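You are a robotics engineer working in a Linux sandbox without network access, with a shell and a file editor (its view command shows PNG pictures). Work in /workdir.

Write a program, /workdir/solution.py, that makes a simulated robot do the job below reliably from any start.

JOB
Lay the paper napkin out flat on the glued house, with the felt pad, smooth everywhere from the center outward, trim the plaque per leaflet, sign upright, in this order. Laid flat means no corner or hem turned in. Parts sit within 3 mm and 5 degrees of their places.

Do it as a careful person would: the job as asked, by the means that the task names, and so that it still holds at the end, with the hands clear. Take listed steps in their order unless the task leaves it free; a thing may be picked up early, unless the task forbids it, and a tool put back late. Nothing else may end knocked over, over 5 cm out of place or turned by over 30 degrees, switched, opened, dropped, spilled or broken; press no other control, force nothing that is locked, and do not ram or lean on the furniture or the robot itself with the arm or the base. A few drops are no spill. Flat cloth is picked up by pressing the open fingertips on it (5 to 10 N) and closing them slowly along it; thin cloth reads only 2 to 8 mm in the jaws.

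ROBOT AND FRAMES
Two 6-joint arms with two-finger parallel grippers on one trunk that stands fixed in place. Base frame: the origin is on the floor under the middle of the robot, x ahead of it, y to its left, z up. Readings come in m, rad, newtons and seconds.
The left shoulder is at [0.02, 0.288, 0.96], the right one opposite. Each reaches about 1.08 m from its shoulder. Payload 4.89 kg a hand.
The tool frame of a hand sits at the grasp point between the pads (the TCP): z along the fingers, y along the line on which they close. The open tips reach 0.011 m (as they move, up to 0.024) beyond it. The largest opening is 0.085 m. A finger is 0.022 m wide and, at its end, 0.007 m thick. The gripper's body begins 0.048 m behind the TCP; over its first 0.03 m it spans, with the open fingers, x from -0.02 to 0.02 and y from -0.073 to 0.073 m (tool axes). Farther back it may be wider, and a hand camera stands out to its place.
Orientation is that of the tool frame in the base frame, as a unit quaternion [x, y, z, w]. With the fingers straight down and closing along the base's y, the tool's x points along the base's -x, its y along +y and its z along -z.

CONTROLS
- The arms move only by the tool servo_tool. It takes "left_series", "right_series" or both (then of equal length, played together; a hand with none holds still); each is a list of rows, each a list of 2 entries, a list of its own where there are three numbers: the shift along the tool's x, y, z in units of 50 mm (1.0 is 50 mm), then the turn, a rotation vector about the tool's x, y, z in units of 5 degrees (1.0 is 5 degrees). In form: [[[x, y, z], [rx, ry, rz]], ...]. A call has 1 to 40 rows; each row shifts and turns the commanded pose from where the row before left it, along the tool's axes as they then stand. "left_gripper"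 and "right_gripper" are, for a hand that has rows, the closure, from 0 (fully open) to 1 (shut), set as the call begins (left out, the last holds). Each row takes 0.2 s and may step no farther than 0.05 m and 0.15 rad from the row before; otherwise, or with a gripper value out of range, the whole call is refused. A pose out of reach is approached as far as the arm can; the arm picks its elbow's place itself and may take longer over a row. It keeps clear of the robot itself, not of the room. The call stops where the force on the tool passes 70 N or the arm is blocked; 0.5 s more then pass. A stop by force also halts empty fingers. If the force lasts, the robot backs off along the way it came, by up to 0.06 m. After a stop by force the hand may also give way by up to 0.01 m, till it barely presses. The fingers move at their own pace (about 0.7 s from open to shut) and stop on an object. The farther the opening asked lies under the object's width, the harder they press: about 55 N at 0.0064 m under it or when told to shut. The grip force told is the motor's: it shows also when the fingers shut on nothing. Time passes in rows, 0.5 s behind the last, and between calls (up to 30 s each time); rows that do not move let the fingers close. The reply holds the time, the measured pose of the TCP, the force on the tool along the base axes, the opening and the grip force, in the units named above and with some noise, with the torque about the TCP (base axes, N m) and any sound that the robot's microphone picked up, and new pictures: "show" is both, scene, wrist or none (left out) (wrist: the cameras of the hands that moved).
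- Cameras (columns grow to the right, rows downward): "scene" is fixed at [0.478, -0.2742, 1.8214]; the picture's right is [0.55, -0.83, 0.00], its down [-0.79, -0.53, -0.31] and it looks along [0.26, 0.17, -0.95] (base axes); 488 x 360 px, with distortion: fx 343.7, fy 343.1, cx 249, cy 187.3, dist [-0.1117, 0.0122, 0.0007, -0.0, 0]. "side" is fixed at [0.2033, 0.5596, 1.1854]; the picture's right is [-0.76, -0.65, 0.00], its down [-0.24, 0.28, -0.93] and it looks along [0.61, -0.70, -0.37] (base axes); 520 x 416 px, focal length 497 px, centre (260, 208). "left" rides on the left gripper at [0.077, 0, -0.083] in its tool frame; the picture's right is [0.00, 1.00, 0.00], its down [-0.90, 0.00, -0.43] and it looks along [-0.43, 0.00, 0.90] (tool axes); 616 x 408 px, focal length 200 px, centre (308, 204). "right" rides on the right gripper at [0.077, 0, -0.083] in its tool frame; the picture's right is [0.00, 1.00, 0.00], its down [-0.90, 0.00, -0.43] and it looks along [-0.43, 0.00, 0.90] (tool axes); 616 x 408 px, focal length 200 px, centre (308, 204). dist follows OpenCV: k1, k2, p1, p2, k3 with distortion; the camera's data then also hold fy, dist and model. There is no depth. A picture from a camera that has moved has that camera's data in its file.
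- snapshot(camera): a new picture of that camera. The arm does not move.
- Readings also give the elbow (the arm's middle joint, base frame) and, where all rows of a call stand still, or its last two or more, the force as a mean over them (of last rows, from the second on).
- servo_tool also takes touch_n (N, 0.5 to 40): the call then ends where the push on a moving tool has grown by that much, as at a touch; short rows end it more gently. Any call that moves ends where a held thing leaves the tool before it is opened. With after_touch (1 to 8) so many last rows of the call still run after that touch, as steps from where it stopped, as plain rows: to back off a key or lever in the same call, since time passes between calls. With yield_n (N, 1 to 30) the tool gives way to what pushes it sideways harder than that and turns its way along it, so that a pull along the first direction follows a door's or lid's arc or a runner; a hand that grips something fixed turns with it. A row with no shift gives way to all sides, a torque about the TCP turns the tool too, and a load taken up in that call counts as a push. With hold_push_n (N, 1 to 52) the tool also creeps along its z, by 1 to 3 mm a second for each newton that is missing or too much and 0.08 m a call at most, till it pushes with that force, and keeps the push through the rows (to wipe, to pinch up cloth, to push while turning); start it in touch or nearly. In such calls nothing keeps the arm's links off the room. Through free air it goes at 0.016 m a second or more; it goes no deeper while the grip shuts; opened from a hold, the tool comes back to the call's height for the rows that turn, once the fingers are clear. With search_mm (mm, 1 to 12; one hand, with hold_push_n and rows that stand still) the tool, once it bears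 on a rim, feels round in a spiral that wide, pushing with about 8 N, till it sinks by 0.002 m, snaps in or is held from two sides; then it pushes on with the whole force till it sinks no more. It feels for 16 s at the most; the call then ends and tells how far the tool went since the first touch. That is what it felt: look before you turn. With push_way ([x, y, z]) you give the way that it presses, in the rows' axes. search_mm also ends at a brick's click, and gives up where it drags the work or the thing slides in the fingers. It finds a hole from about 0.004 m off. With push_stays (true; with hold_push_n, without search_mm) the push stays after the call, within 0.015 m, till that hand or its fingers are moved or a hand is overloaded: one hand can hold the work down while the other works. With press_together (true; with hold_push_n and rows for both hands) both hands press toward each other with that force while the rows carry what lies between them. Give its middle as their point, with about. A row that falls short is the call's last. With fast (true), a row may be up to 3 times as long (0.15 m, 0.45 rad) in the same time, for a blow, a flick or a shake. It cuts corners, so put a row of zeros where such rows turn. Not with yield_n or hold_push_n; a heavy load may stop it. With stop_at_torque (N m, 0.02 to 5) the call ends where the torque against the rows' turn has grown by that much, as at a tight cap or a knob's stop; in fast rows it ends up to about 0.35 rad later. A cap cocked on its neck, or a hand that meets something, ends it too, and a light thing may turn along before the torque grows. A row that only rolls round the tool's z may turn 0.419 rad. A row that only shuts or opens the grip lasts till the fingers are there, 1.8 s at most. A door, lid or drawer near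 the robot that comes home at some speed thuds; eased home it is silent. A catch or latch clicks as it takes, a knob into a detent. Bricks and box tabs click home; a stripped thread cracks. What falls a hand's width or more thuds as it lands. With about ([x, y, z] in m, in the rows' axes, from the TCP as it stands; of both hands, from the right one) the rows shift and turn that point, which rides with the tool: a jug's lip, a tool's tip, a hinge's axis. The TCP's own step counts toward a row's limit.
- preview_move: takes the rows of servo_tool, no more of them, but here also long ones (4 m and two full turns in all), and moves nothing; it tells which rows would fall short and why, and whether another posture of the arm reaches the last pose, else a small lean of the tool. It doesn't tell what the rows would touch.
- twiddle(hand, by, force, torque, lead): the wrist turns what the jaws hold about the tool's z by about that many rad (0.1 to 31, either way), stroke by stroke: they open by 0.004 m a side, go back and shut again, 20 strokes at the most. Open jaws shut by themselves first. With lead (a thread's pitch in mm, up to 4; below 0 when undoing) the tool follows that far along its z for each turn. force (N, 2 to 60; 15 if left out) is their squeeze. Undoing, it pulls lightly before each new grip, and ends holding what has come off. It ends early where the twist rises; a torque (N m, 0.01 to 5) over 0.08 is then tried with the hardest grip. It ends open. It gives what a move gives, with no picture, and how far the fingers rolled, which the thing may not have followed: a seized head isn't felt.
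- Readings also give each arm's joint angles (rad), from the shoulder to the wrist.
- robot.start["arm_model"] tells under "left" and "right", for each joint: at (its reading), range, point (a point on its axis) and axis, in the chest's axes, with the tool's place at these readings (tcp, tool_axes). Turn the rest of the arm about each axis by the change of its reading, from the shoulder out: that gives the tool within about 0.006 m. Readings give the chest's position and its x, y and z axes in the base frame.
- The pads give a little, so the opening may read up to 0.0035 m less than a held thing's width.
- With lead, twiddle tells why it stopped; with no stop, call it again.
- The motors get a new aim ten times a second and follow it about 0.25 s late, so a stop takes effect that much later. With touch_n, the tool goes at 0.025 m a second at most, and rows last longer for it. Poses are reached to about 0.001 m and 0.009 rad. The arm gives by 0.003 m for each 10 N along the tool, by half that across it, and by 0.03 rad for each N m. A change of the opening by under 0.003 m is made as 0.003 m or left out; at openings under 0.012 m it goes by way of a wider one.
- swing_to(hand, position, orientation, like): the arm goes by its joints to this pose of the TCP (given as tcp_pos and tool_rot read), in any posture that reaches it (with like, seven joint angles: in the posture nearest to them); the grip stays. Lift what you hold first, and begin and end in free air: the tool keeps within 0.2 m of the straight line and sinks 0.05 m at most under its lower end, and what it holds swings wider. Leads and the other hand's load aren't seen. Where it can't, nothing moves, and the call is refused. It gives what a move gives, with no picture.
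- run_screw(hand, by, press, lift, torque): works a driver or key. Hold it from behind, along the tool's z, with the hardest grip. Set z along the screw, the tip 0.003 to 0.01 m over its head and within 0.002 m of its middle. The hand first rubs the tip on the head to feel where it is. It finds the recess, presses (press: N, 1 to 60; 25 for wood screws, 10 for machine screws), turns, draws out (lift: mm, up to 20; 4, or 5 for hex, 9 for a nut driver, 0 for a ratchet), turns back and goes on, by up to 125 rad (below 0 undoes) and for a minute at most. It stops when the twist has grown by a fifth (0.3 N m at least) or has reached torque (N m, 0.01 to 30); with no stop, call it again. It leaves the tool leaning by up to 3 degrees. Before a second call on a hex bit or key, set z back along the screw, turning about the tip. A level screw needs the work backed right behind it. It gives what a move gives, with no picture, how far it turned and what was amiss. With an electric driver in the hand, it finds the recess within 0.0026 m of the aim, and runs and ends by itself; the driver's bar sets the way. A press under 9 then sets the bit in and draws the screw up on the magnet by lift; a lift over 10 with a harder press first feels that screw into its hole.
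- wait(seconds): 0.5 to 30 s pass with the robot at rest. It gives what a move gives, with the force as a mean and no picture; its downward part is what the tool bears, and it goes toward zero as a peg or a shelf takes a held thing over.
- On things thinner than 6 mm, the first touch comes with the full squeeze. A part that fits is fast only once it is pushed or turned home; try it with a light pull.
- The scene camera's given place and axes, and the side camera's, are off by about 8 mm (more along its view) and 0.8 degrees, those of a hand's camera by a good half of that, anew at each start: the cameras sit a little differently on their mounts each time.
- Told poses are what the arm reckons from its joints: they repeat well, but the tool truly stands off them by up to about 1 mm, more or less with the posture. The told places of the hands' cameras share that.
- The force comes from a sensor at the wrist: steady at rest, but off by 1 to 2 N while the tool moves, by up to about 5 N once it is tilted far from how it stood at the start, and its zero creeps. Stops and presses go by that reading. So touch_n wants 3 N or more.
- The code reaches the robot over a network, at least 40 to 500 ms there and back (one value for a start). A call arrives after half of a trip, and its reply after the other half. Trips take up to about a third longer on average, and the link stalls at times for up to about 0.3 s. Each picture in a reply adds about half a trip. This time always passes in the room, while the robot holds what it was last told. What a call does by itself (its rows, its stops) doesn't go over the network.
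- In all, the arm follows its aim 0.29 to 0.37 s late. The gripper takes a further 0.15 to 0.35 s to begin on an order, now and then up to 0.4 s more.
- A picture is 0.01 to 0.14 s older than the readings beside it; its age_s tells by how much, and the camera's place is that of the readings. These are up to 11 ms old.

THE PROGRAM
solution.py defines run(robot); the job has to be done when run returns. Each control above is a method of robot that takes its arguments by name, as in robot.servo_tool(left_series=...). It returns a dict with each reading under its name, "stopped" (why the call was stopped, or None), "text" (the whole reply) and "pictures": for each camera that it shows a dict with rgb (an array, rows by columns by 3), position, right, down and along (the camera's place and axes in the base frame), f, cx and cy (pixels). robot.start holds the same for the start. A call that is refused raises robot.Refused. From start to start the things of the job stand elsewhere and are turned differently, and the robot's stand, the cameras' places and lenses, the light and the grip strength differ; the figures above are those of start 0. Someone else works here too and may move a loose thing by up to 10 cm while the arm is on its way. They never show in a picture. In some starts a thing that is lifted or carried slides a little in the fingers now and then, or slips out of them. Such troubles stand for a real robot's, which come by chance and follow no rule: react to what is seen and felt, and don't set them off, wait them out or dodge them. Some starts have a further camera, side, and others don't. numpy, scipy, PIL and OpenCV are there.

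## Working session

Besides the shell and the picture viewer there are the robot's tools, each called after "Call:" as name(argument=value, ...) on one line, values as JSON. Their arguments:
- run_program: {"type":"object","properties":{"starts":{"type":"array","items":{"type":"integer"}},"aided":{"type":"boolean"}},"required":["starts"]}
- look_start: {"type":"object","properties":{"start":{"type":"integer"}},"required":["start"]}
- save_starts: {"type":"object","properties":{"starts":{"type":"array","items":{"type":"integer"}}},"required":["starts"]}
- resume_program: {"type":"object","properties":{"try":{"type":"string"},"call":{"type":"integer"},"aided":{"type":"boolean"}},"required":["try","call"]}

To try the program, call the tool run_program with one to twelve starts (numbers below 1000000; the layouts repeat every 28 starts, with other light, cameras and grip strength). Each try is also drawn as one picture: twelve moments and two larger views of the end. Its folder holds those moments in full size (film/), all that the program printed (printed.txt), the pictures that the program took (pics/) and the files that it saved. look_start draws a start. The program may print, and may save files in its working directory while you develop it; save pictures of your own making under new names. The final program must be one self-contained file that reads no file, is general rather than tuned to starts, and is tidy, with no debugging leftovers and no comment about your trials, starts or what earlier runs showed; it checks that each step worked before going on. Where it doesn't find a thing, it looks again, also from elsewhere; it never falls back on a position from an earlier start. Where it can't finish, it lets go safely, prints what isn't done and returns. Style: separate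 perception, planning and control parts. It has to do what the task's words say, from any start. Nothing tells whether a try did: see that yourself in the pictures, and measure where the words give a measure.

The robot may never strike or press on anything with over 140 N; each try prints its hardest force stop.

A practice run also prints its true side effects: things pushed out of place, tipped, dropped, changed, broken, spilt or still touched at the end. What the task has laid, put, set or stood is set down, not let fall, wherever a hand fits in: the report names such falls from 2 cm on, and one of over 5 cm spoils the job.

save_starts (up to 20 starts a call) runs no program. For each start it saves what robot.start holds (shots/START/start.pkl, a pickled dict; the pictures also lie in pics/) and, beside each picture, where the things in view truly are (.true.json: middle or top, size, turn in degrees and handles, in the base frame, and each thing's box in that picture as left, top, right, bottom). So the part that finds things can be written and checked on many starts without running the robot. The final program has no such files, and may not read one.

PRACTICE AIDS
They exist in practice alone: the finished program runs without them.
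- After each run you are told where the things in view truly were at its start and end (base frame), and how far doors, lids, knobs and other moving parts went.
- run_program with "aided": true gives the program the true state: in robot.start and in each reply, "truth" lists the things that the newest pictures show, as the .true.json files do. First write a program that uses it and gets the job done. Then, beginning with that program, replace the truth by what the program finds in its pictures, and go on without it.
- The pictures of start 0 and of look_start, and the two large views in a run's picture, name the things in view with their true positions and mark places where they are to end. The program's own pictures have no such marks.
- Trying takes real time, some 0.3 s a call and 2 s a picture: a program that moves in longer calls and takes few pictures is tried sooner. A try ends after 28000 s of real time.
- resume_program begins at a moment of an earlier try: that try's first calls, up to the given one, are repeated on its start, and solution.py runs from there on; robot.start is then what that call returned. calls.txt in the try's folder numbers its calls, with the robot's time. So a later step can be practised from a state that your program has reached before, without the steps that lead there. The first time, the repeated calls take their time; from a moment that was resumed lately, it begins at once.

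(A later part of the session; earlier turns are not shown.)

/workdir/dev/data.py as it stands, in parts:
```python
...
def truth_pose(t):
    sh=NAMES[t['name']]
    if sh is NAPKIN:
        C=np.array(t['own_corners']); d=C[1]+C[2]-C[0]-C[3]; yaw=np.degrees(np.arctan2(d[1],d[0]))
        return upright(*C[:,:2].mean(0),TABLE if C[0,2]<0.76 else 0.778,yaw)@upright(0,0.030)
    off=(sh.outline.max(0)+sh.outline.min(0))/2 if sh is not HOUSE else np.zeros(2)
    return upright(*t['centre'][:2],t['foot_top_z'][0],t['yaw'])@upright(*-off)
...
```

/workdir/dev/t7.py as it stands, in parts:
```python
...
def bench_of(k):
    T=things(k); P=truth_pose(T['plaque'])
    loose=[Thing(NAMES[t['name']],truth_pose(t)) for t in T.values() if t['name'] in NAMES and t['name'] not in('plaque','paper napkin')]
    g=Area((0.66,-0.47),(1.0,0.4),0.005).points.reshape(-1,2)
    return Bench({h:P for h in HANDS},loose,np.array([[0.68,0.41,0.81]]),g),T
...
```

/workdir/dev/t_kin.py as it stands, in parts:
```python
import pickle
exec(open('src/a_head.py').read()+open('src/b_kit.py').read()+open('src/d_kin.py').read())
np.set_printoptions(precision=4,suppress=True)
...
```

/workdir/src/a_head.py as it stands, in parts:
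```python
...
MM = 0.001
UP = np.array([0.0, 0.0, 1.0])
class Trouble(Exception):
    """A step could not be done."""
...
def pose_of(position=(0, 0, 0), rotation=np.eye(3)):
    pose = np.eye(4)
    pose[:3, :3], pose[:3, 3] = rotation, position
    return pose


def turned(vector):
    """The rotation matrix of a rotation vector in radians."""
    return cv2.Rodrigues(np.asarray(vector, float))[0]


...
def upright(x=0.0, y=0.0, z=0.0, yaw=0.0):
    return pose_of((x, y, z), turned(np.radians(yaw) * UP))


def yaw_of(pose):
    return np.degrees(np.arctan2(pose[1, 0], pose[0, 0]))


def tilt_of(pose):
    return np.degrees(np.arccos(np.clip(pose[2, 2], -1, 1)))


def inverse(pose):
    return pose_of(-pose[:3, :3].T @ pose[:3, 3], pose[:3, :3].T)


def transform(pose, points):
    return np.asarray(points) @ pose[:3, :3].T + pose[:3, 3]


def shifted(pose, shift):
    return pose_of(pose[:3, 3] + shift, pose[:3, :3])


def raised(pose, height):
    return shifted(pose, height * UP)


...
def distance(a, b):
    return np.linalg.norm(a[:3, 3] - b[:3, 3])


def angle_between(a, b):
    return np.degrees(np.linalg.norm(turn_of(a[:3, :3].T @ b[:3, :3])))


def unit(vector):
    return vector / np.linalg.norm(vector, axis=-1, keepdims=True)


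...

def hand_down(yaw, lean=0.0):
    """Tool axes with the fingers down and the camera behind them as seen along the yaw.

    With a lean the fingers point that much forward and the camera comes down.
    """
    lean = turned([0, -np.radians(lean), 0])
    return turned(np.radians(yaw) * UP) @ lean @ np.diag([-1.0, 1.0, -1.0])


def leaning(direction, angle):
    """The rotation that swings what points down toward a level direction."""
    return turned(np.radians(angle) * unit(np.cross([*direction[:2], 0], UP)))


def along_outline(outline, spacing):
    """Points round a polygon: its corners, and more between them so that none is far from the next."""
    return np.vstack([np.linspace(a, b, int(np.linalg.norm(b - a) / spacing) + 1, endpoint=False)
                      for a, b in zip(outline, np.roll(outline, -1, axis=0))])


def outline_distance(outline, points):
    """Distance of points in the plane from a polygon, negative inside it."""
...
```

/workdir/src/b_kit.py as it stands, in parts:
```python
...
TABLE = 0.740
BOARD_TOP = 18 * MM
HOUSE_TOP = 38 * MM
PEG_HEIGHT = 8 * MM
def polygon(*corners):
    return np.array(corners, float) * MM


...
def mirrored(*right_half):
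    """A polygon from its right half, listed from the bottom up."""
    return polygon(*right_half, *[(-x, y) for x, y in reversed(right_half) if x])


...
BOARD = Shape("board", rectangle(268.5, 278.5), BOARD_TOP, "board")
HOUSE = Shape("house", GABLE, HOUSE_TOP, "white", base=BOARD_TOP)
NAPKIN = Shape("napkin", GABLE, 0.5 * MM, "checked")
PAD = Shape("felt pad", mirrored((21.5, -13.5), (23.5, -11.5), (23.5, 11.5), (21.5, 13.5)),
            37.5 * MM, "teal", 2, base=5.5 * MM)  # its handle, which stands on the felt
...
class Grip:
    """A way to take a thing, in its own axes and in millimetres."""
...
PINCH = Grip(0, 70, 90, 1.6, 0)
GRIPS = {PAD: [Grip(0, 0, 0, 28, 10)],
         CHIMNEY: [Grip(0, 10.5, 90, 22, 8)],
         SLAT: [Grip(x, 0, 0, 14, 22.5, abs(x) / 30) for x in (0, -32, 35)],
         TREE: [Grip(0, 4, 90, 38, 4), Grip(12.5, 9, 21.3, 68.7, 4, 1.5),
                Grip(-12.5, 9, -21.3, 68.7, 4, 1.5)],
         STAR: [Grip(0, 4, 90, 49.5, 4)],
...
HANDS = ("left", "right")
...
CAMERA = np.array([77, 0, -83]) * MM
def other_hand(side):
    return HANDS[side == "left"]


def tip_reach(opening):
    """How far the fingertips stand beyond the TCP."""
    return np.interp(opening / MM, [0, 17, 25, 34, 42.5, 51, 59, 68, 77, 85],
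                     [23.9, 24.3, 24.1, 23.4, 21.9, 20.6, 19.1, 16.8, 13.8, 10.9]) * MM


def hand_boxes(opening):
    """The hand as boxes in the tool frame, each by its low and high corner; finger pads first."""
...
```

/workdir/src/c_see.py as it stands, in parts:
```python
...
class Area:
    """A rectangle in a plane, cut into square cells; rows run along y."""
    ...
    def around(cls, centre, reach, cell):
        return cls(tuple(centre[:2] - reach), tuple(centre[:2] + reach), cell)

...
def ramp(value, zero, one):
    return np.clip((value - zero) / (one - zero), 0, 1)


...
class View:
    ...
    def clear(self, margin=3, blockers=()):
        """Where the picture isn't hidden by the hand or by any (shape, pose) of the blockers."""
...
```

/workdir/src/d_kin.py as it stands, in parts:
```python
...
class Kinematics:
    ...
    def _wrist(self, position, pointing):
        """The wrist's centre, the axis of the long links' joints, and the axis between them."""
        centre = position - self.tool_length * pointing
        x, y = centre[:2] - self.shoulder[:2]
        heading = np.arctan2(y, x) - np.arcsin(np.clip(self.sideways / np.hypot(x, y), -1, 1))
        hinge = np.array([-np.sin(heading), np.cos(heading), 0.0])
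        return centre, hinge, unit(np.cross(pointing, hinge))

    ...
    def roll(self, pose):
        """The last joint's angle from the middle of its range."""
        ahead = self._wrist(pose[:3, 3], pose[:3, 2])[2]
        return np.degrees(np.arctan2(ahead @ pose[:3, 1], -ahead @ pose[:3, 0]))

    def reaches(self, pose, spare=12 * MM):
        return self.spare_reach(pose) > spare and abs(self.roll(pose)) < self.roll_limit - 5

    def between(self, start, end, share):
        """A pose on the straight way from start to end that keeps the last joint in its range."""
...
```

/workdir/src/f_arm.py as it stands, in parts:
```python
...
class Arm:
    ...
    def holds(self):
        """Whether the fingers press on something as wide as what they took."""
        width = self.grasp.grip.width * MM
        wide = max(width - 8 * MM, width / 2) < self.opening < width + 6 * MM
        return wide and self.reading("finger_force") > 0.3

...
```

```bash
cd /workdir && cp -r src src_old_0255 && python3 - <<'E'
p='src/b_kit.py'; s=open(p).read()
s=s.replace('GRIPS = {PAD: [Grip(0, 0, 0, 28, 10)]','GRIPS = {PAD: [Grip(0, 0, 0, 28, 5.1)]')
open(p,'w').write(s)

p='src/a_head.py'; s=open(p).read()
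s=s.replace('''def unit(vector):''','''def nearest_turned(poses, pose):
    """Of some poses, the one that is turned least from a given one."""
    return min(poses, key=lambda option: angle_between(option, pose))


def unit(vector):''')
s=s.replace('''def hand_down(yaw, lean=0.0):''','''def heading(direction):
    return np.degrees(np.arctan2(direction[1], direction[0]))


def hand_down(yaw, lean=0.0):''')
s=s.replace('''def yaw_of(pose):
    return np.degrees(np.arctan2(pose[1, 0], pose[0, 0]))''','''def yaw_of(pose):
    return heading(pose[:2, 0])''')
open(p,'w').write(s)

p='src/d_kin.py'; s=open(p).read()
s=s.replace("        heading = np.arctan2(y, x)","        waist = np.arctan2(y, x)").replace("-np.sin(heading), np.cos(heading)","-np.sin(waist), np.cos(waist)")
open(p,'w').write(s)
E
cat > src/e_plan.py <<'E'

@dataclass(eq=False)
class Thing:
    """A loose thing and where it was last seen."""
    shape: Shape
    pose: np.ndarray


@dataclass
class Bench:
    """What is known to be on the table."""
    plaque: dict          # its pose, as each hand has measured it
    loose: list
    clutter: np.ndarray   # points on top of other things
    inland: np.ndarray    # points of the table well away from its edges and from those things
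    fitted: list = field(default_factory=list)

    @property
    def assembly(self):
        """The plaque and what has been put on it, as (shape, place on the plaque)."""
        return [(BOARD, np.eye(4)), (HOUSE, np.eye(4)), *self.fitted]

    def move_plaque(self, motion):
        self.plaque = {side: motion @ pose for side, pose in self.plaque.items()}

    def solids(self, side="left", but=None):
        """The plaque's pieces and then the loose things, as (shape, pose)."""
        return ([(shape, self.plaque[side] @ place) for shape, place in self.assembly]
                + [(thing.shape, thing.pose) for thing in self.loose if thing is not but])

    def tops(self, side="left", but=None):
        return np.vstack([transform(pose, shape.top) for shape, pose in self.solids(side, but)])

    def floor_at(self, point):
        """The height of the table, the board or the house, whichever is uppermost at a point."""
        spot = transform(inverse(self.plaque["left"]), [point])[:, :2]
        return TABLE + max(shape.height * (outline_distance(shape.outline, spot)[0] < 0)
                           for shape in (BOARD, HOUSE))


LEANS = (0, -8, 8, -16, 16, -24, 24, -32, -40)
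HOVER = 40 * MM
SPREAD = 68 * MM  # of the fingers that hold the napkin down
GATHER = 19 * MM  # the width of napkin that a pinch gathers
TWIST = 4         # by which the napkin turns as it is gathered
HANG = 160 * MM   # the height at which it hangs free
DRAG = polygon((-114, 120), (-114, 105), (-29, 18), (-4, 8))  # the pinch's way: along, above
PARKED = {"left": pose_of((0.48, 0.50, 1.10), hand_down(0)),
          "right": pose_of((0.48, -0.44, 1.10), hand_down(0))}


def gaps(boxes, pose, points, within=30 * MM):
    """How far the points that are near lie outside boxes given in the axes of a pose."""
    local = transform(inverse(pose), points)
    low, high = boxes[:, 0].min(0) - within, boxes[:, 1].max(0) + within
    local = local[((local > low) & (local < high)).all(1)]
    outside = np.maximum(boxes[:, None, 0] - local, local - boxes[:, None, 1])
    apart = np.linalg.norm(np.maximum(outside, 0), axis=2) + np.minimum(outside.max(2), 0)
    return np.append(apart.min(0), within)


def on_fingertips(spot, yaw, lean, opening):
    """The pose of a hand whose fingertips stand on a spot, on their lower edge if it leans."""
    axes = hand_down(yaw, lean)
    return pose_of(spot - axes @ [11 * MM * np.sign(lean), 0, tip_reach(opening)], axes)


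def camera_at(position, yaw, lean):
    """The pose of a hand that puts its camera in a position."""
    axes = hand_down(yaw, lean)
    return pose_of(np.array(position) - axes @ CAMERA, axes)


@dataclass(eq=False)
class Grasp:
    """A hand's hold on a thing."""
    side: str
    thing: Thing
    grip: Grip
    tool: np.ndarray   # the tool's pose in the thing's axes
    opening: float     # of the fingers as they come and go
    lean: float = 0.0
    cost: float = 0.0

    @property
    def light(self):
        """An upright hand holds the pad loosely and bears on its felt rim, so that it lies flat."""
        return self.thing.shape is PAD and self.lean == 0


@dataclass
class Aim:
    """Somewhere to bring a thing: all the poses that it is to take there, the first foremost."""
    poses: list
    hands: tuple = HANDS
    cost: float = 0.0
    light: bool = False  # whether only a light grasp will do


def aims_at(shape, *poses, **options):
    return [Aim([pose @ turn for pose in poses], **options) for turn in shape.turns]


def grasps_of(thing, side):
    """The ways in which a hand may hold a thing. Upright ones, and those that see well, cost least."""
    shape = thing.shape
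    flips = (0, 180) if shape.symmetry % 2 else (0,)
    for grip, flip, lean, turn in itertools.product(GRIPS[shape], flips, LEANS, shape.turns):
        width = grip.width * MM
        tool = on_fingertips(grip.tips * MM * UP, grip.yaw + flip, lean, width)
        middle = transform(tool, (tip_reach(width) - 8 * MM) * UP)
        tool = turn @ shifted(tool, (np.array([grip.x, grip.y, 0]) * MM - middle) * (1 - UP))
        cost = grip.cost + (lean / 20) ** 2 + (lean > 0) * lean / 25 + abs(lean) / 40
        for play, extra in ((20 * MM, 0.0), (11 * MM, 0.5)):
            yield Grasp(side, thing, grip, tool, min(width + play, 84 * MM), lean, cost + extra)


class Planner:
    """Chooses grasps, stopovers and routes that are in reach and keep the hands clear."""

    def __init__(self, bench, kinematics):
        self.bench, self.kinematics = bench, kinematics

    def strain(self, grasp, poses, tops):
        """The cost of holding the thing in these poses, and of coming straight down to the first."""
        arm, boxes = self.kinematics[grasp.side], hand_boxes(grasp.opening)
        tools = [pose @ grasp.tool for pose in poses]
        spare = 1 * MM if grasp.light else 9 * MM
        if not all(arm.reaches(tool, spare) for tool in (*tools, raised(tools[0], HOVER))):
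            return np.inf
        if np.linalg.norm(tools[0][:2, 3] - PARKED[other_hand(grasp.side)][:2, 3]) < 0.22:
            return np.inf
        crowding = 0.0
        tops = tops[tops[:, 2] > poses[0][2, 3] + (grasp.grip.tips - 1.5) * MM]
        for height in (0, 12 * MM, 25 * MM):
            known, other = (gaps(boxes, raised(tools[0], height), points)
                            for points in (tops, self.bench.clutter))
            if known.min() < 1.5 * MM:
                return np.inf
            crowding = max(crowding, (ramp(known, 8 * MM, 0) ** 2).sum() / 12
                           + (ramp(other, 12 * MM, 0) ** 2).sum() / 4)
        return crowding + ramp(abs(arm.roll(tools[0])), 150, 170)

    def best_aim(self, grasp, aims, tops=None):
        """The cost and the aim that suit a grasp best."""
        tops = self.bench.tops(grasp.side, grasp.thing) if tops is None else tops
        options = [(aim.cost + self.strain(grasp, aim.poses, tops), aim) for aim in aims
                   if grasp.side in aim.hands and (grasp.light or not aim.light)]
        return min(options, key=lambda option: option[0], default=(np.inf, None))

    def transfer(self, thing, aims, limit=np.inf):
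        """The cost of the cheapest way to an aim in one grasp, and that grasp if there is one."""
        best = (limit, None)
        for side in {side for aim in aims for side in aim.hands} and HANDS:
            tops = self.bench.tops(side, thing)
            for grasp in sorted(grasps_of(thing, side), key=lambda grasp: grasp.cost):
                if grasp.cost >= best[0]:
                    break
                cost = grasp.cost + self.strain(grasp, [thing.pose], tops)
                if cost < best[0]:
                    cost += self.best_aim(grasp, aims, tops)[0]
                if cost < best[0]:
                    best = (cost, grasp)
        return best

    def free_spots(self, thing, count=3):
        """Roomy spots on the table that are near to both arms."""
        spots = self.bench.inland[::7]
        taken = cKDTree(np.vstack([self.bench.tops(but=thing), self.bench.clutter])[:, :2])
        room = taken.query(spots)[0] - thing.shape.radius
        remoteness = np.max([np.linalg.norm(spots - arm.shoulder[:2], axis=1)
                             for arm in self.kinematics.values()], axis=0)
        costs = (3 * ramp(room, 35 * MM, 0) + 9 * (room < 8 * MM)
                 + 10 * np.maximum(remoteness - 0.85, 0))
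        for _ in range(count):
            spot = spots[costs.argmin()]
            yield spot
            costs[np.linalg.norm(spots - spot, axis=1) < 0.1] = np.inf

    def stopovers(self, thing, aims):
        """Aims on the table from which the thing can be brought on to one of the given aims."""
        found, stood = [], thing.pose
        turns = 1 if thing.shape is PAD else thing.shape.symmetry
        for spot in list(self.free_spots(thing)):
            for yaw in np.arange(0, 360 / turns, 45):
                thing.pose = upright(*spot, TABLE, yaw)
                cost, grasp = self.transfer(thing, aims, limit=12.0)
                if grasp:
                    found += aims_at(thing.shape, thing.pose, cost=cost)[:turns]
        thing.pose = stood
        return found

    def route(self, side, start, goal, opening, grasp=None):
        """Poses that lead up, across and down, no higher than is needed to keep clear."""
        arm = self.kinematics[side]
        points = np.vstack([self.bench.tops(side, grasp and grasp.thing), self.bench.clutter])
        bodies = [(hand_boxes(opening), np.eye(4))]
        if grasp:
            corners = grasp.thing.shape.corners
            load = np.array([[corners.min(0) * (1 - UP), corners.max(0) + 0.1 * UP]])
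            bodies.append((load, inverse(grasp.tool)))
        count = int(distance(start, goal) / 0.012 + abs(arm.roll(goal) - arm.roll(start)) / 8) + 2
        best = (-np.inf, [goal])
        for height in min(start[2, 3], goal[2, 3]) + np.arange(0, 0.2, 0.015):
            up, over = (raised(end, max(height - end[2, 3], 0)) for end in (start, goal))
            if min(arm.spare_reach(up), arm.spare_reach(over)) < -4 * MM:
                break
            gap = min(gaps(boxes, arm.between(up, over, share) @ place, points).min()
                      for share in np.linspace(0, 1, count) for boxes, place in bodies)
            if gap > best[0] + 1 * MM:
                best = (gap, [up, over, goal])
            if gap > 12 * MM:
                break
        return best[1]

    def viewpoint(self, side, target, height, yaw=0.0, lean=0.0):
        """A pose in reach, leaning about as asked, from which the hand's camera looks on a point."""
        for change in sorted(range(-40, 45, 5), key=abs):
            ahead = turned(np.radians(yaw) * UP)[:, 0] * np.tan(np.radians(lean + change + 8))
            pose = camera_at(target + height * (UP - ahead), yaw, lean + change)
            if self.kinematics[side].reaches(pose):
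                return pose
        return None

    def way_in(self, shape, place):
        """A small shift on the plaque that keeps a part off its neighbours while it is lowered."""
        rims = np.vstack([transform(pose, other.top) for other, pose in self.bench.assembly[1:]])
        rims = transform(inverse(place), rims)[:, :2]
        rims = rims[outline_distance(shape.outline, rims) < 12 * MM]

        def room(shift):
            apart = outline_distance(shape.outline, rims - shift @ place[:2, :2])
            return np.append(apart, 7 * MM).min() - 0.2 * np.linalg.norm(shift)
        return upright(*max(Area.around(np.zeros(2), 4 * MM, 2 * MM).points.reshape(-1, 2), key=room))

    def plaque_shift(self):
        """The least shift of the plaque that lets upright hands smooth all of the house, or None."""
        plan = Smoothing(self.bench, self.kinematics)
        shifts = Area((-0.12, -0.06), (0, 0.06), 3 * MM).points.reshape(-1, 2)
        lengths, spare = np.linalg.norm(shifts, axis=1), np.inf
        for side, arm in self.kinematics.items():
            for spot in (plan.CENTRE, *plan.strokes(side)):
                out = (plan.pad_at(side, spot)[:3, 3] - arm.shoulder)[:2]
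                nearer = np.linalg.norm(out) - np.linalg.norm(out + shifts, axis=1)
                spare = np.minimum(spare, plan.spare_reach(side, spot) + nearer)
        if spare[lengths.argmin()] > 2 * MM:
            return None
        others = np.vstack([self.bench.clutter, *(transform(thing.pose, thing.shape.top)
                                                  for thing in self.bench.loose)])
        rim = transform(self.bench.plaque["left"], BOARD.top)[:, :2]
        room = cKDTree(others[:, :2]).query(rim + shifts[:, None], distance_upper_bound=0.03)[0].min(1)
        costs = (lengths + 20 * np.maximum(4.5 * MM - spare, 0) + 0.4 * np.maximum(22 * MM - room, 0)
                 + 5 * np.maximum(6 * MM - room, 0))
        return np.append(shifts[costs.argmin()], 0)

    def pull(self, shift):
        """A hand, and its pose where its shut fingers meet the far side of the house for a shift."""
        away, boxes = -unit(shift), hand_boxes(0)
        for lean, side in itertools.product(range(0, 44, 4), HANDS):
            plaque = self.bench.plaque[side]
            house = transform(plaque, HOUSE.top)
            pose = on_fingertips(plaque[:3, 3] + (BOARD_TOP + PEG_HEIGHT + 3 * MM) * UP,
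                                 heading(away), lean, 0)
            while gaps(boxes, pose, house).min() < 0:
                pose = shifted(pose, away * MM)
            if self.kinematics[side].reaches(shifted(pose, 12 * MM * away + HOVER * UP), 4 * MM):
                return side, pose
        raise Trouble("the plaque is out of reach")

    def pinch(self, napkin):
        """The grasp for the napkin, and the poses of the hand that draw it onto the house."""
        tips, options = tip_reach(GATHER) * UP, []
        for side, skew, lean in itertools.product(HANDS, (0, -8, 8, 180), range(-24, 25, 2)):
            tool = upright(0, PINCH.y * MM) @ pose_of(tips, hand_down(PINCH.yaw + skew))
            axes = hand_down(PINCH.yaw + skew - TWIST, lean)
            hand = pose_of(11 * MM * abs(axes[2, 0]) * UP - axes @ tips, axes)
            way = [self.bench.plaque[side] @ upright(0, PINCH.y * MM + y, HOUSE_TOP + z) @ hand
                   for y, z in DRAG]
            arm = self.kinematics[side]
            if (arm.reaches(napkin.pose @ tool, 6 * MM) and arm.reaches(way[-1], 6 * MM)
                    and arm.reaches(way[0], -np.inf)):
                cost = abs(lean) + (side == "right") + 20 * bool(skew)
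                options.append((Grasp(side, napkin, PINCH, tool, GATHER, cost=cost), way))
        if not options:
            raise Trouble("the napkin or the house is out of reach")
        grasp, way = min(options, key=lambda option: option[0].cost)
        lifted = raised(napkin.pose @ grasp.tool, TABLE + HANG - napkin.pose[2, 3])
        return grasp, [self.within_reach(grasp.side, pose, tips) for pose in (lifted, *way)]

    def within_reach(self, side, pose, pivot):
        """The pose, leaning away from the shoulder about a point of the tool as far as need be."""
        arm, pivot = self.kinematics[side], transform(pose, pivot)
        for lean in range(40):
            swing = leaning(pivot - arm.shoulder, lean)
            leant = pose_of(pivot - swing @ pivot, swing) @ pose
            if arm.spare_reach(leant) > 6 * MM:
                break
        return leant


class Smoothing:
    """Where the pad goes on the house. Each hand rubs the half on its side while the other holds."""
    CENTRE = np.array([0, -12]) * MM
    RIM = mirrored((43, -71), (43, 18), (0, 66))  # as far as the middle of the pad goes

    def __init__(self, bench, kinematics):
        self.bench, self.kinematics = bench, kinematics
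        self.yaw = 90 * round(-yaw_of(bench.plaque["left"]) / 90)

    def toward(self, side):
        """The direction on the house that points to the side of a hand."""
        return upright(yaw=self.yaw)[:2, 1] * (1 if side == "left" else -1)

    def pad_at(self, side, spot):
        return self.bench.plaque[side] @ upright(*spot, HOUSE_TOP + NAPKIN.height, self.yaw)

    def spare_reach(self, side, spot):
        grip = GRIPS[PAD][0]
        tool = on_fingertips(grip.tips * MM * UP, grip.yaw, 0, grip.width * MM)
        return self.kinematics[side].spare_reach(raised(self.pad_at(side, spot) @ tool, 25 * MM))

    def dabs(self, side):
        """Spots in reach at and round the centre where the napkin is patted down, innermost first."""
        ring = 0.5 * (along_outline(self.RIM, 50 * MM) - self.CENTRE)
        spots = self.CENTRE + sorted([0 * ring[0], *ring], key=np.linalg.norm)
        return [spot for spot in spots if self.spare_reach(side, spot) > 2 * MM]

    def strokes(self, side):
        """The ends of a hand's strokes from the centre, those straight away from the holder first."""
        outward, ends = self.toward(side), []
        for end in along_outline(self.RIM, 30 * MM):
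            aside = (end - self.CENTRE) @ outward
            nearer = self.spare_reach(side, end) > self.spare_reach(other_hand(side), end)
            if aside > 10 * MM or (aside >= -10 * MM and nearer):
                ends.append(end + max(6 * MM - aside, 0) * outward)
        return sorted(ends, key=lambda end: -unit(end - self.CENTRE) @ outward)

    def aims(self, side, spots=()):
        poses = [self.pad_at(side, spot) for spot in (self.CENTRE, *spots)]
        return aims_at(PAD, *poses, hands=(side,), light=True)

    def holding(self, side):
        """The pose of a hand that lies low on its own side, its spread fingertips on the napkin."""
        outward = self.toward(side)
        spot = np.array([0, -20 * MM]) + outward * (43 * MM if abs(outward[0]) > 0.5 else 46 * MM)
        return self.bench.plaque[side] @ on_fingertips(np.append(spot, HOUSE_TOP), heading(outward),
                                                       -62, SPREAD)

E
sed -i 's/for side in {side for aim in aims for side in aim.hands} and HANDS:/for side in HANDS if aims else ():/' src/e_plan.py
cat > dev/t9.py <<'E'
exec(open('dev/t7.py').read().split("if __name__")[0])
for k in range(28):
    t=time.time(); B,T=bench_of(k); pl=Planner(B,K); N=Thing(NAPKIN,truth_pose(T['paper napkin'])); B.loose.append(N); out=''
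    s=pl.plaque_shift()
    if s is not None:
        side,p=pl.pull(s); B.move_plaque(pose_of(s)); P=B.plaque['left']
        g=[(outline_distance(BOARD.outline,transform(inverse(P)@t.pose,t.shape.top)[:,:2]).min()*1e3,t.shape.name) for t in B.loose]
        out+='shift %d %d (%d) %s lean%.0f gap %.0f %s again %s '%(*np.round(s[:2]*1e3),np.linalg.norm(s)*1e3,side[0],180-tilt_of(p),*min(g),pl.plaque_shift())
    g,d=pl.pinch(N); out+='pinch %s %.0f'%(g.side[0],g.cost); B.loose.remove(N)
    sm=Smoothing(B,K); pad=[t for t in B.loose if t.shape is PAD][0]; home=pad.pose
    L=sm.aims('left',sm.strokes('left')); c,g=pl.transfer(pad,L); out+=' n%d/%d/%d L %.1f'%(len(sm.dabs('left')),len(sm.strokes('left')),len(sm.strokes('right')),c)
    R=sm.aims('right',sm.strokes('right')); st=pl.stopovers(pad,R); c,a=pl.best_aim(g,st); out+=' put %.1f'%c; pad.pose=a.poses[0]
    c,g=pl.transfer(pad,R); H=[Aim([home])]; out+=' R %.1f home %.1f'%(c,pl.best_aim(g,H)[0]); c,a=pl.best_aim(g,pl.stopovers(pad,H)); out+=' via %.1f'%c
    print(k,out,all(K[h].reaches(sm.holding(h)) for h in HANDS),'%.0fs'%(time.time()-t))
E
python3 dev/t9.py
```

```text
0 shift -33 6 (33) r lean4 gap 1 napkin again None pinch l 6 n11/7/8 L 0.0 put 0.0 R 0.0 home inf via 0.0 True 3s
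1 pinch l 2 n11/7/8 L 0.0 put 0.0 R 0.0 home inf via 0.0 True 1s
2 shift -27 6 (27) l lean16 gap 7 roof slat again None pinch l 0 n11/9/6 L 0.0 put 0.0 R 0.0 home inf via 0.0 True 3s
3 pinch l 0 n11/8/7 L 0.0 put 0.0 R 0.0 home inf via 0.0 True 2s
4 pinch l 2 n11/7/8 L 0.0 put 0.0 R 0.0 home inf via 0.0 True 2s
5 pinch l 0 n11/8/7 L 0.0 put 0.0 R 0.0 home inf via 0.0 True 1s
6 pinch l 0 n11/8/7 L 0.0 put 0.0 R 0.0 home inf via 0.0 True 1s
7 shift -45 15 (47) r lean0 gap 20 napkin again None pinch l 0 n9/7/8 L 0.0 put 0.0 R 0.0 home inf via 0.0 True 2s
8 pinch l 0 n11/7/8 L 0.0 put 0.0 R 0.0 home inf via 0.0 True 1s
9 shift -15 6 (16) r lean12 gap 10 sign again None pinch l 0 n11/8/7 L 0.0 put 0.0 R 0.0 home inf via 0.0 True 3s
10 shift -24 6 (24) r lean12 gap 25 napkin again None pinch l 0 n11/8/7 L 0.0 put 0.0 R 0.0 home inf via 0.0 True 3s
11 pinch l 2 n11/7/8 L 0.0 put 0.0 R 0.0 home inf via 0.0 True 2s
12 pinch l 0 n11/8/7 L 0.0 put 0.0 R 0.0 home inf via 0.0 True 2s
13 pinch l 0 n11/8/7 L 0.0 put 0.0 R 0.0 home inf via 0.0 True 2s
14 shift -27 0 (26) r lean16 gap 13 napkin again None pinch l 6 n11/7/8 L 0.0 put 0.0 R 0.0 home inf via 0.0 True 3s
15 shift -45 6 (45) r lean16 gap 19 napkin again None pinch l 6 n11/7/8 L 0.0 put 0.0 R 0.0 home inf via 0.0 True 3s
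16 pinch l 0 n11/8/7 L 0.0 put 0.0 R 0.0 home inf via 0.0 True 2s
17 pinch l 0 n11/7/8 L 0.0 put 0.0 R 0.0 home inf via 0.0 True 2s
18 pinch l 0 n11/7/8 L 0.0 put 0.0 R 0.0 home inf via 0.0 True 1s
19 shift -6 6 (8) r lean0 gap 24 napkin again None pinch l 2 n11/8/7 L 0.0 put 0.0 R 0.0 home inf via 0.0 True 2s
20 pinch l 2 n11/8/7 L 0.0 put 0.0 R 0.0 home inf via 0.0 True 1s
21 pinch l 0 n11/8/7 L 0.0 put 0.0 R 0.0 home inf via 0.0 True 2s
22 pinch l 0 n11/8/7 L 0.0 put 0.0 R 0.0 home 0.0 via 0.0 True 1s
23 pinch l 0 n11/8/7 L 0.0 put 0.0 R 0.0 home inf via 0.0 True 2s
24 pinch l 0 n11/7/8 L 0.0 put 0.0 R 0.0 home inf via 0.0 True 2s
25 shift -39 12 (40) r lean12 gap 12 roof slat again None pinch l 6 n11/7/8 L 0.0 put 0.0 R 0.0 home inf via 0.0 True 3s
26 shift -9 -9 (12) l lean0 gap 16 roof slat again None pinch l 4 n11/7/8 L 0.0 put 0.0 R 0.0 home inf via 0.0 True 2s
27 pinch l 0 n11/7/8 L 0.0 put 0.0 R 0.0 home inf via 0.0 True 1s
```

```bash
cd /workdir; ls; ls src dev; wc -l src/*; cat src/a_head.py src/b_kit.py
```

```text
dev
exp
notes.txt
pics
runs
shots
solution.py
src
src_old_0255
start0
tools
v
dev:
collect.py
data.py
debug.py
lib.py
mk.sh
mkx.sh
nap.py
run_paper.py
run_parts.py
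show.py
side.py
starts.py
t1.py
t10.py
t11.py
t12.py
t13.py
t2.py
t3.py
t4.py
t5.py
t6.py
t7.py
t8.py
t9.py
t_col.py
t_kin.py
x_base.py
x_dab.py
x_grip.py
x_lay.py
x_pad.py
x_rub.py
x_tilt.py
zoom.py

src:
a_head.py
b_kit.py
c_see.py
d_kin.py
e_plan.py
f_arm.py
g_work.py
h_paper.py
i_trim.py
  136 src/a_head.py
  149 src/b_kit.py
  464 src/c_see.py
   54 src/d_kin.py
  348 src/e_plan.py
  127 src/f_arm.py
  211 src/g_work.py
  145 src/h_paper.py
   55 src/i_trim.py
 1689 total
"""Lay and smooth the napkin on the plaque's house, then trim the plaque per leaflet.

The file has five parts: the kit and the hand as known beforehand, geometry, perception,
planning and control. Lengths are in metres and angles in degrees unless told otherwise.
A pose is a 4 x 4 matrix in the robot's base frame.
"""
import itertools
from dataclasses import dataclass, field, replace
from functools import cached_property

import cv2
import numpy as np
from scipy import ndimage
from scipy.spatial import cKDTree
from scipy.spatial.transform import Rotation

MM = 0.001
UP = np.array([0.0, 0.0, 1.0])


class Trouble(Exception):
    """A step could not be done."""


class Dropped(Trouble):
    """A thing has left the hand that held it."""


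# ======================================================================================
# Geometry
# ======================================================================================

def pose_of(position=(0, 0, 0), rotation=np.eye(3)):
    pose = np.eye(4)
    pose[:3, :3], pose[:3, 3] = rotation, position
    return pose


def turned(vector):
    """The rotation matrix of a rotation vector in radians."""
    return cv2.Rodrigues(np.asarray(vector, float))[0]


def turn_of(rotation):
    """The rotation vector of a rotation matrix, in radians."""
    return Rotation.from_matrix(rotation[:3, :3]).as_rotvec()


def upright(x=0.0, y=0.0, z=0.0, yaw=0.0):
    return pose_of((x, y, z), turned(np.radians(yaw) * UP))


def yaw_of(pose):
    return heading(pose[:2, 0])


def tilt_of(pose):
    return np.degrees(np.arccos(np.clip(pose[2, 2], -1, 1)))


def inverse(pose):
    return pose_of(-pose[:3, :3].T @ pose[:3, 3], pose[:3, :3].T)


def transform(pose, points):
    return np.asarray(points) @ pose[:3, :3].T + pose[:3, 3]


def shifted(pose, shift):
    return pose_of(pose[:3, 3] + shift, pose[:3, :3])


def raised(pose, height):
    return shifted(pose, height * UP)


def nudged(pose, step):
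    """The pose after a shift and a turn (radians) in its own axes."""
    return pose @ pose_of(step[:3], turned(step[3:6]))


def distance(a, b):
    return np.linalg.norm(a[:3, 3] - b[:3, 3])


def angle_between(a, b):
    return np.degrees(np.linalg.norm(turn_of(a[:3, :3].T @ b[:3, :3])))


def nearest_turned(poses, pose):
    """Of some poses, the one that is turned least from a given one."""
    return min(poses, key=lambda option: angle_between(option, pose))


def unit(vector):
    return vector / np.linalg.norm(vector, axis=-1, keepdims=True)


def at_height(points, z):
    return np.column_stack([points, np.broadcast_to(z, len(points))])


def heading(direction):
    return np.degrees(np.arctan2(direction[1], direction[0]))


def hand_down(yaw, lean=0.0):
    """Tool axes with the fingers down and the camera behind them as seen along the yaw.

    With a lean the fingers point that much forward and the camera comes down.
    """
    lean = turned([0, -np.radians(lean), 0])
    return turned(np.radians(yaw) * UP) @ lean @ np.diag([-1.0, 1.0, -1.0])


def leaning(direction, angle):
    """The rotation that swings what points down toward a level direction."""
    return turned(np.radians(angle) * unit(np.cross([*direction[:2], 0], UP)))


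def along_outline(outline, spacing):
    """Points round a polygon: its corners, and more between them so that none is far from the next."""
    return np.vstack([np.linspace(a, b, int(np.linalg.norm(b - a) / spacing) + 1, endpoint=False)
                      for a, b in zip(outline, np.roll(outline, -1, axis=0))])


def outline_distance(outline, points):
    """Distance of points in the plane from a polygon, negative inside it."""
    sides = np.roll(outline, -1, axis=0) - outline
    offset = points[:, None] - outline
    along = np.clip((offset * sides).sum(2) / (sides ** 2).sum(1), 0, 1)
    gap = np.linalg.norm(offset - along[..., None] * sides, axis=2).min(1)
    spans = (offset[..., 1] < 0) != (offset[..., 1] < sides[:, 1])
    left = (sides[:, 0] * offset[..., 1] > sides[:, 1] * offset[..., 0]) == (sides[:, 1] > 0)
    return np.where((spans & left).sum(1) % 2, -gap, gap)


# ======================================================================================
# The kit, as the leaflet draws it, and the hand
# ======================================================================================

TABLE = 0.740
BOARD_TOP = 18 * MM
HOUSE_TOP = 38 * MM
PEG_HEIGHT = 8 * MM


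def polygon(*corners):
    return np.array(corners, float) * MM


def rectangle(length, width):
    x, y = length / 2, width / 2
    return polygon((-x, -y), (x, -y), (x, y), (-x, y))


def mirrored(*right_half):
    """A polygon from its right half, listed from the bottom up."""
    return polygon(*right_half, *[(-x, y) for x, y in reversed(right_half) if x])


def rosette(radii, count):
    angles = np.pi / 2 + 2 * np.pi * np.arange(count) / count
    return np.resize(radii, count)[:, None] * np.column_stack([np.cos(angles), np.sin(angles)]) * MM


@dataclass(frozen=True, eq=False)
class Shape:
    """A prism on its own xy plane that looks the same after `symmetry` turns about z."""
    name: str
    outline: np.ndarray
    height: float
    colour: str
    symmetry: int = 1
    base: float = 0.0

    @property
    def radius(self):
        return np.linalg.norm(self.outline, axis=1).max()

    @property
    def corners(self):
        return np.vstack([at_height(self.outline, self.base), at_height(self.outline, self.height)])

    @property
    def turns(self):
        return [upright(yaw=360 * k / self.symmetry) for k in range(self.symmetry)]

    @cached_property
    def top(self):
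        """Points all over its top."""
        steps = np.arange(-self.radius, self.radius, max(4 * MM, self.radius / 25))
        grid = np.stack(np.meshgrid(steps, steps), axis=-1).reshape(-1, 2)
        inner = grid[outline_distance(self.outline, grid) < 0]
        return at_height(np.vstack([inner, along_outline(self.outline, 3 * MM)]), self.height)


GABLE = mirrored((54, -84), (54, 24), (0, 84))
BOARD = Shape("board", rectangle(268.5, 278.5), BOARD_TOP, "board")
HOUSE = Shape("house", GABLE, HOUSE_TOP, "white", base=BOARD_TOP)
NAPKIN = Shape("napkin", GABLE, 0.5 * MM, "checked")
PAD = Shape("felt pad", mirrored((21.5, -13.5), (23.5, -11.5), (23.5, 11.5), (21.5, 13.5)),
            37.5 * MM, "teal", 2, base=5.5 * MM)  # its handle, which stands on the felt
CHIMNEY = Shape("chimney", polygon((11, -38.5), (11, 38.5), (-11, 38.5), (-11, -14.5)),
                30 * MM, "red")
SLAT = Shape("roof slat", mirrored((42, -7), (57.5, 7)), 32 * MM, "dark")
TREE = Shape("tree", mirrored((8, -41), (8, -23), (25, -23), (11.5, 0), (19, 0), (8, 19), (13, 19),
                              (0, 41)), 26 * MM, "green")
STAR = Shape("star", rosette((26, 13), 10), 20 * MM, "gold", 5)
DISC = Shape("snowflake disc", rosette((21,), 36), 20 * MM, "blue", 6)
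SIGN = Shape("sign", rectangle(100, 26), 20 * MM, "cream")
LETTERS = (polygon((-33, -8), (-33, 8), (-21, -8), (-21, 8)),
           polygon((-7.5, 8.5), (-13, 6), (-14.5, 0), (-13, -6), (-7.5, -8.5), (-2, -6), (-0.5, 0),
                   (-2, 6), (-7.5, 8.5)),
           polygon((17, 8), (7.5, 8), (7.5, 0), (14, 0), (7.5, 0), (7.5, -8), (17, -8)),
           polygon((26, 8), (26, -8), (36, -8)))


def on_board(x, y, yaw=0.0):
    return upright(x * MM, y * MM, BOARD_TOP, yaw)


# The trimmings in the leaflet's order. Seen from above, the plaque's y points to the roof's ridge.
PLACES = ((CHIMNEY, on_board(47.1, 93)),
          (SLAT, on_board(34.8, 62.5, -48)), (SLAT, on_board(-34.8, 62.5, 48)),
          (TREE, on_board(102, -51)), (TREE, on_board(-102, -51)),
          (DISC, on_board(104, 98)), (STAR, on_board(-95, 98)),
          (SIGN, on_board(0, -120)))


@dataclass(frozen=True)
class Grip:
    """A way to take a thing, in its own axes and in millimetres."""
    x: float
    y: float
    yaw: float    # of the direction square to the line on which the fingers close
    width: float
    tips: float   # how high above its bottom the fingers end
    cost: float = 0.0


PINCH = Grip(0, 70, 90, 1.6, 0)
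GRIPS = {PAD: [Grip(0, 0, 0, 28, 5.1)],
         CHIMNEY: [Grip(0, 10.5, 90, 22, 8)],
         SLAT: [Grip(x, 0, 0, 14, 22.5, abs(x) / 30) for x in (0, -32, 35)],
         TREE: [Grip(0, 4, 90, 38, 4), Grip(12.5, 9, 21.3, 68.7, 4, 1.5),
                Grip(-12.5, 9, -21.3, 68.7, 4, 1.5)],
         STAR: [Grip(0, 4, 90, 49.5, 4)],
         DISC: [Grip(0, 0, yaw, 42, 4) for yaw in (0, 20, 40)],
         SIGN: [Grip(x, 0, 0, 26, 4, abs(x) / 15) for x in (0, -20, 20)]}

HANDS = ("left", "right")
FULL_OPENING = 85 * MM
CAMERA = np.array([77, 0, -83]) * MM


def other_hand(side):
    return HANDS[side == "left"]


def tip_reach(opening):
    """How far the fingertips stand beyond the TCP."""
    return np.interp(opening / MM, [0, 17, 25, 34, 42.5, 51, 59, 68, 77, 85],
                     [23.9, 24.3, 24.1, 23.4, 21.9, 20.6, 19.1, 16.8, 13.8, 10.9]) * MM


def hand_boxes(opening):
    """The hand as boxes in the tool frame, each by its low and high corner; finger pads first."""
    inner, tip = opening / 2 / MM, tip_reach(opening) / MM
    finger = [((-11, inner, tip - 38), (11, inner + 8, tip)),
              ((-11, inner, tip - 38), (11, inner + 13, tip - 10)),
              ((-14, inner, tip - 46), (14, inner + 18, tip - 34)),
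              ((-14, inner, tip - 66), (14, inner + 31, tip - 45)),
              ((-20, 10 + max(inner - 25, 0), -95), (20, max(inner + 31, 66), tip - 60))]
    boxes = []
    for (x0, y0, z0), (x1, y1, z1) in finger:
        boxes += [((x0, y0, z0), (x1, y1, z1)), ((x0, -y1, z0), (x1, -y0, z1))]
    boxes += [((-20, -30, -80), (20, 30, -58)), ((-36, -48, -200), (36, 48, -70)),
              ((-59, -25, -130), (-30, 25, -72)), ((38, -22, -125), (100, 22, -75))]
    return np.array(boxes, float) * MM


def box_corners(box):
    return np.array(list(itertools.product(*box.T)))
```

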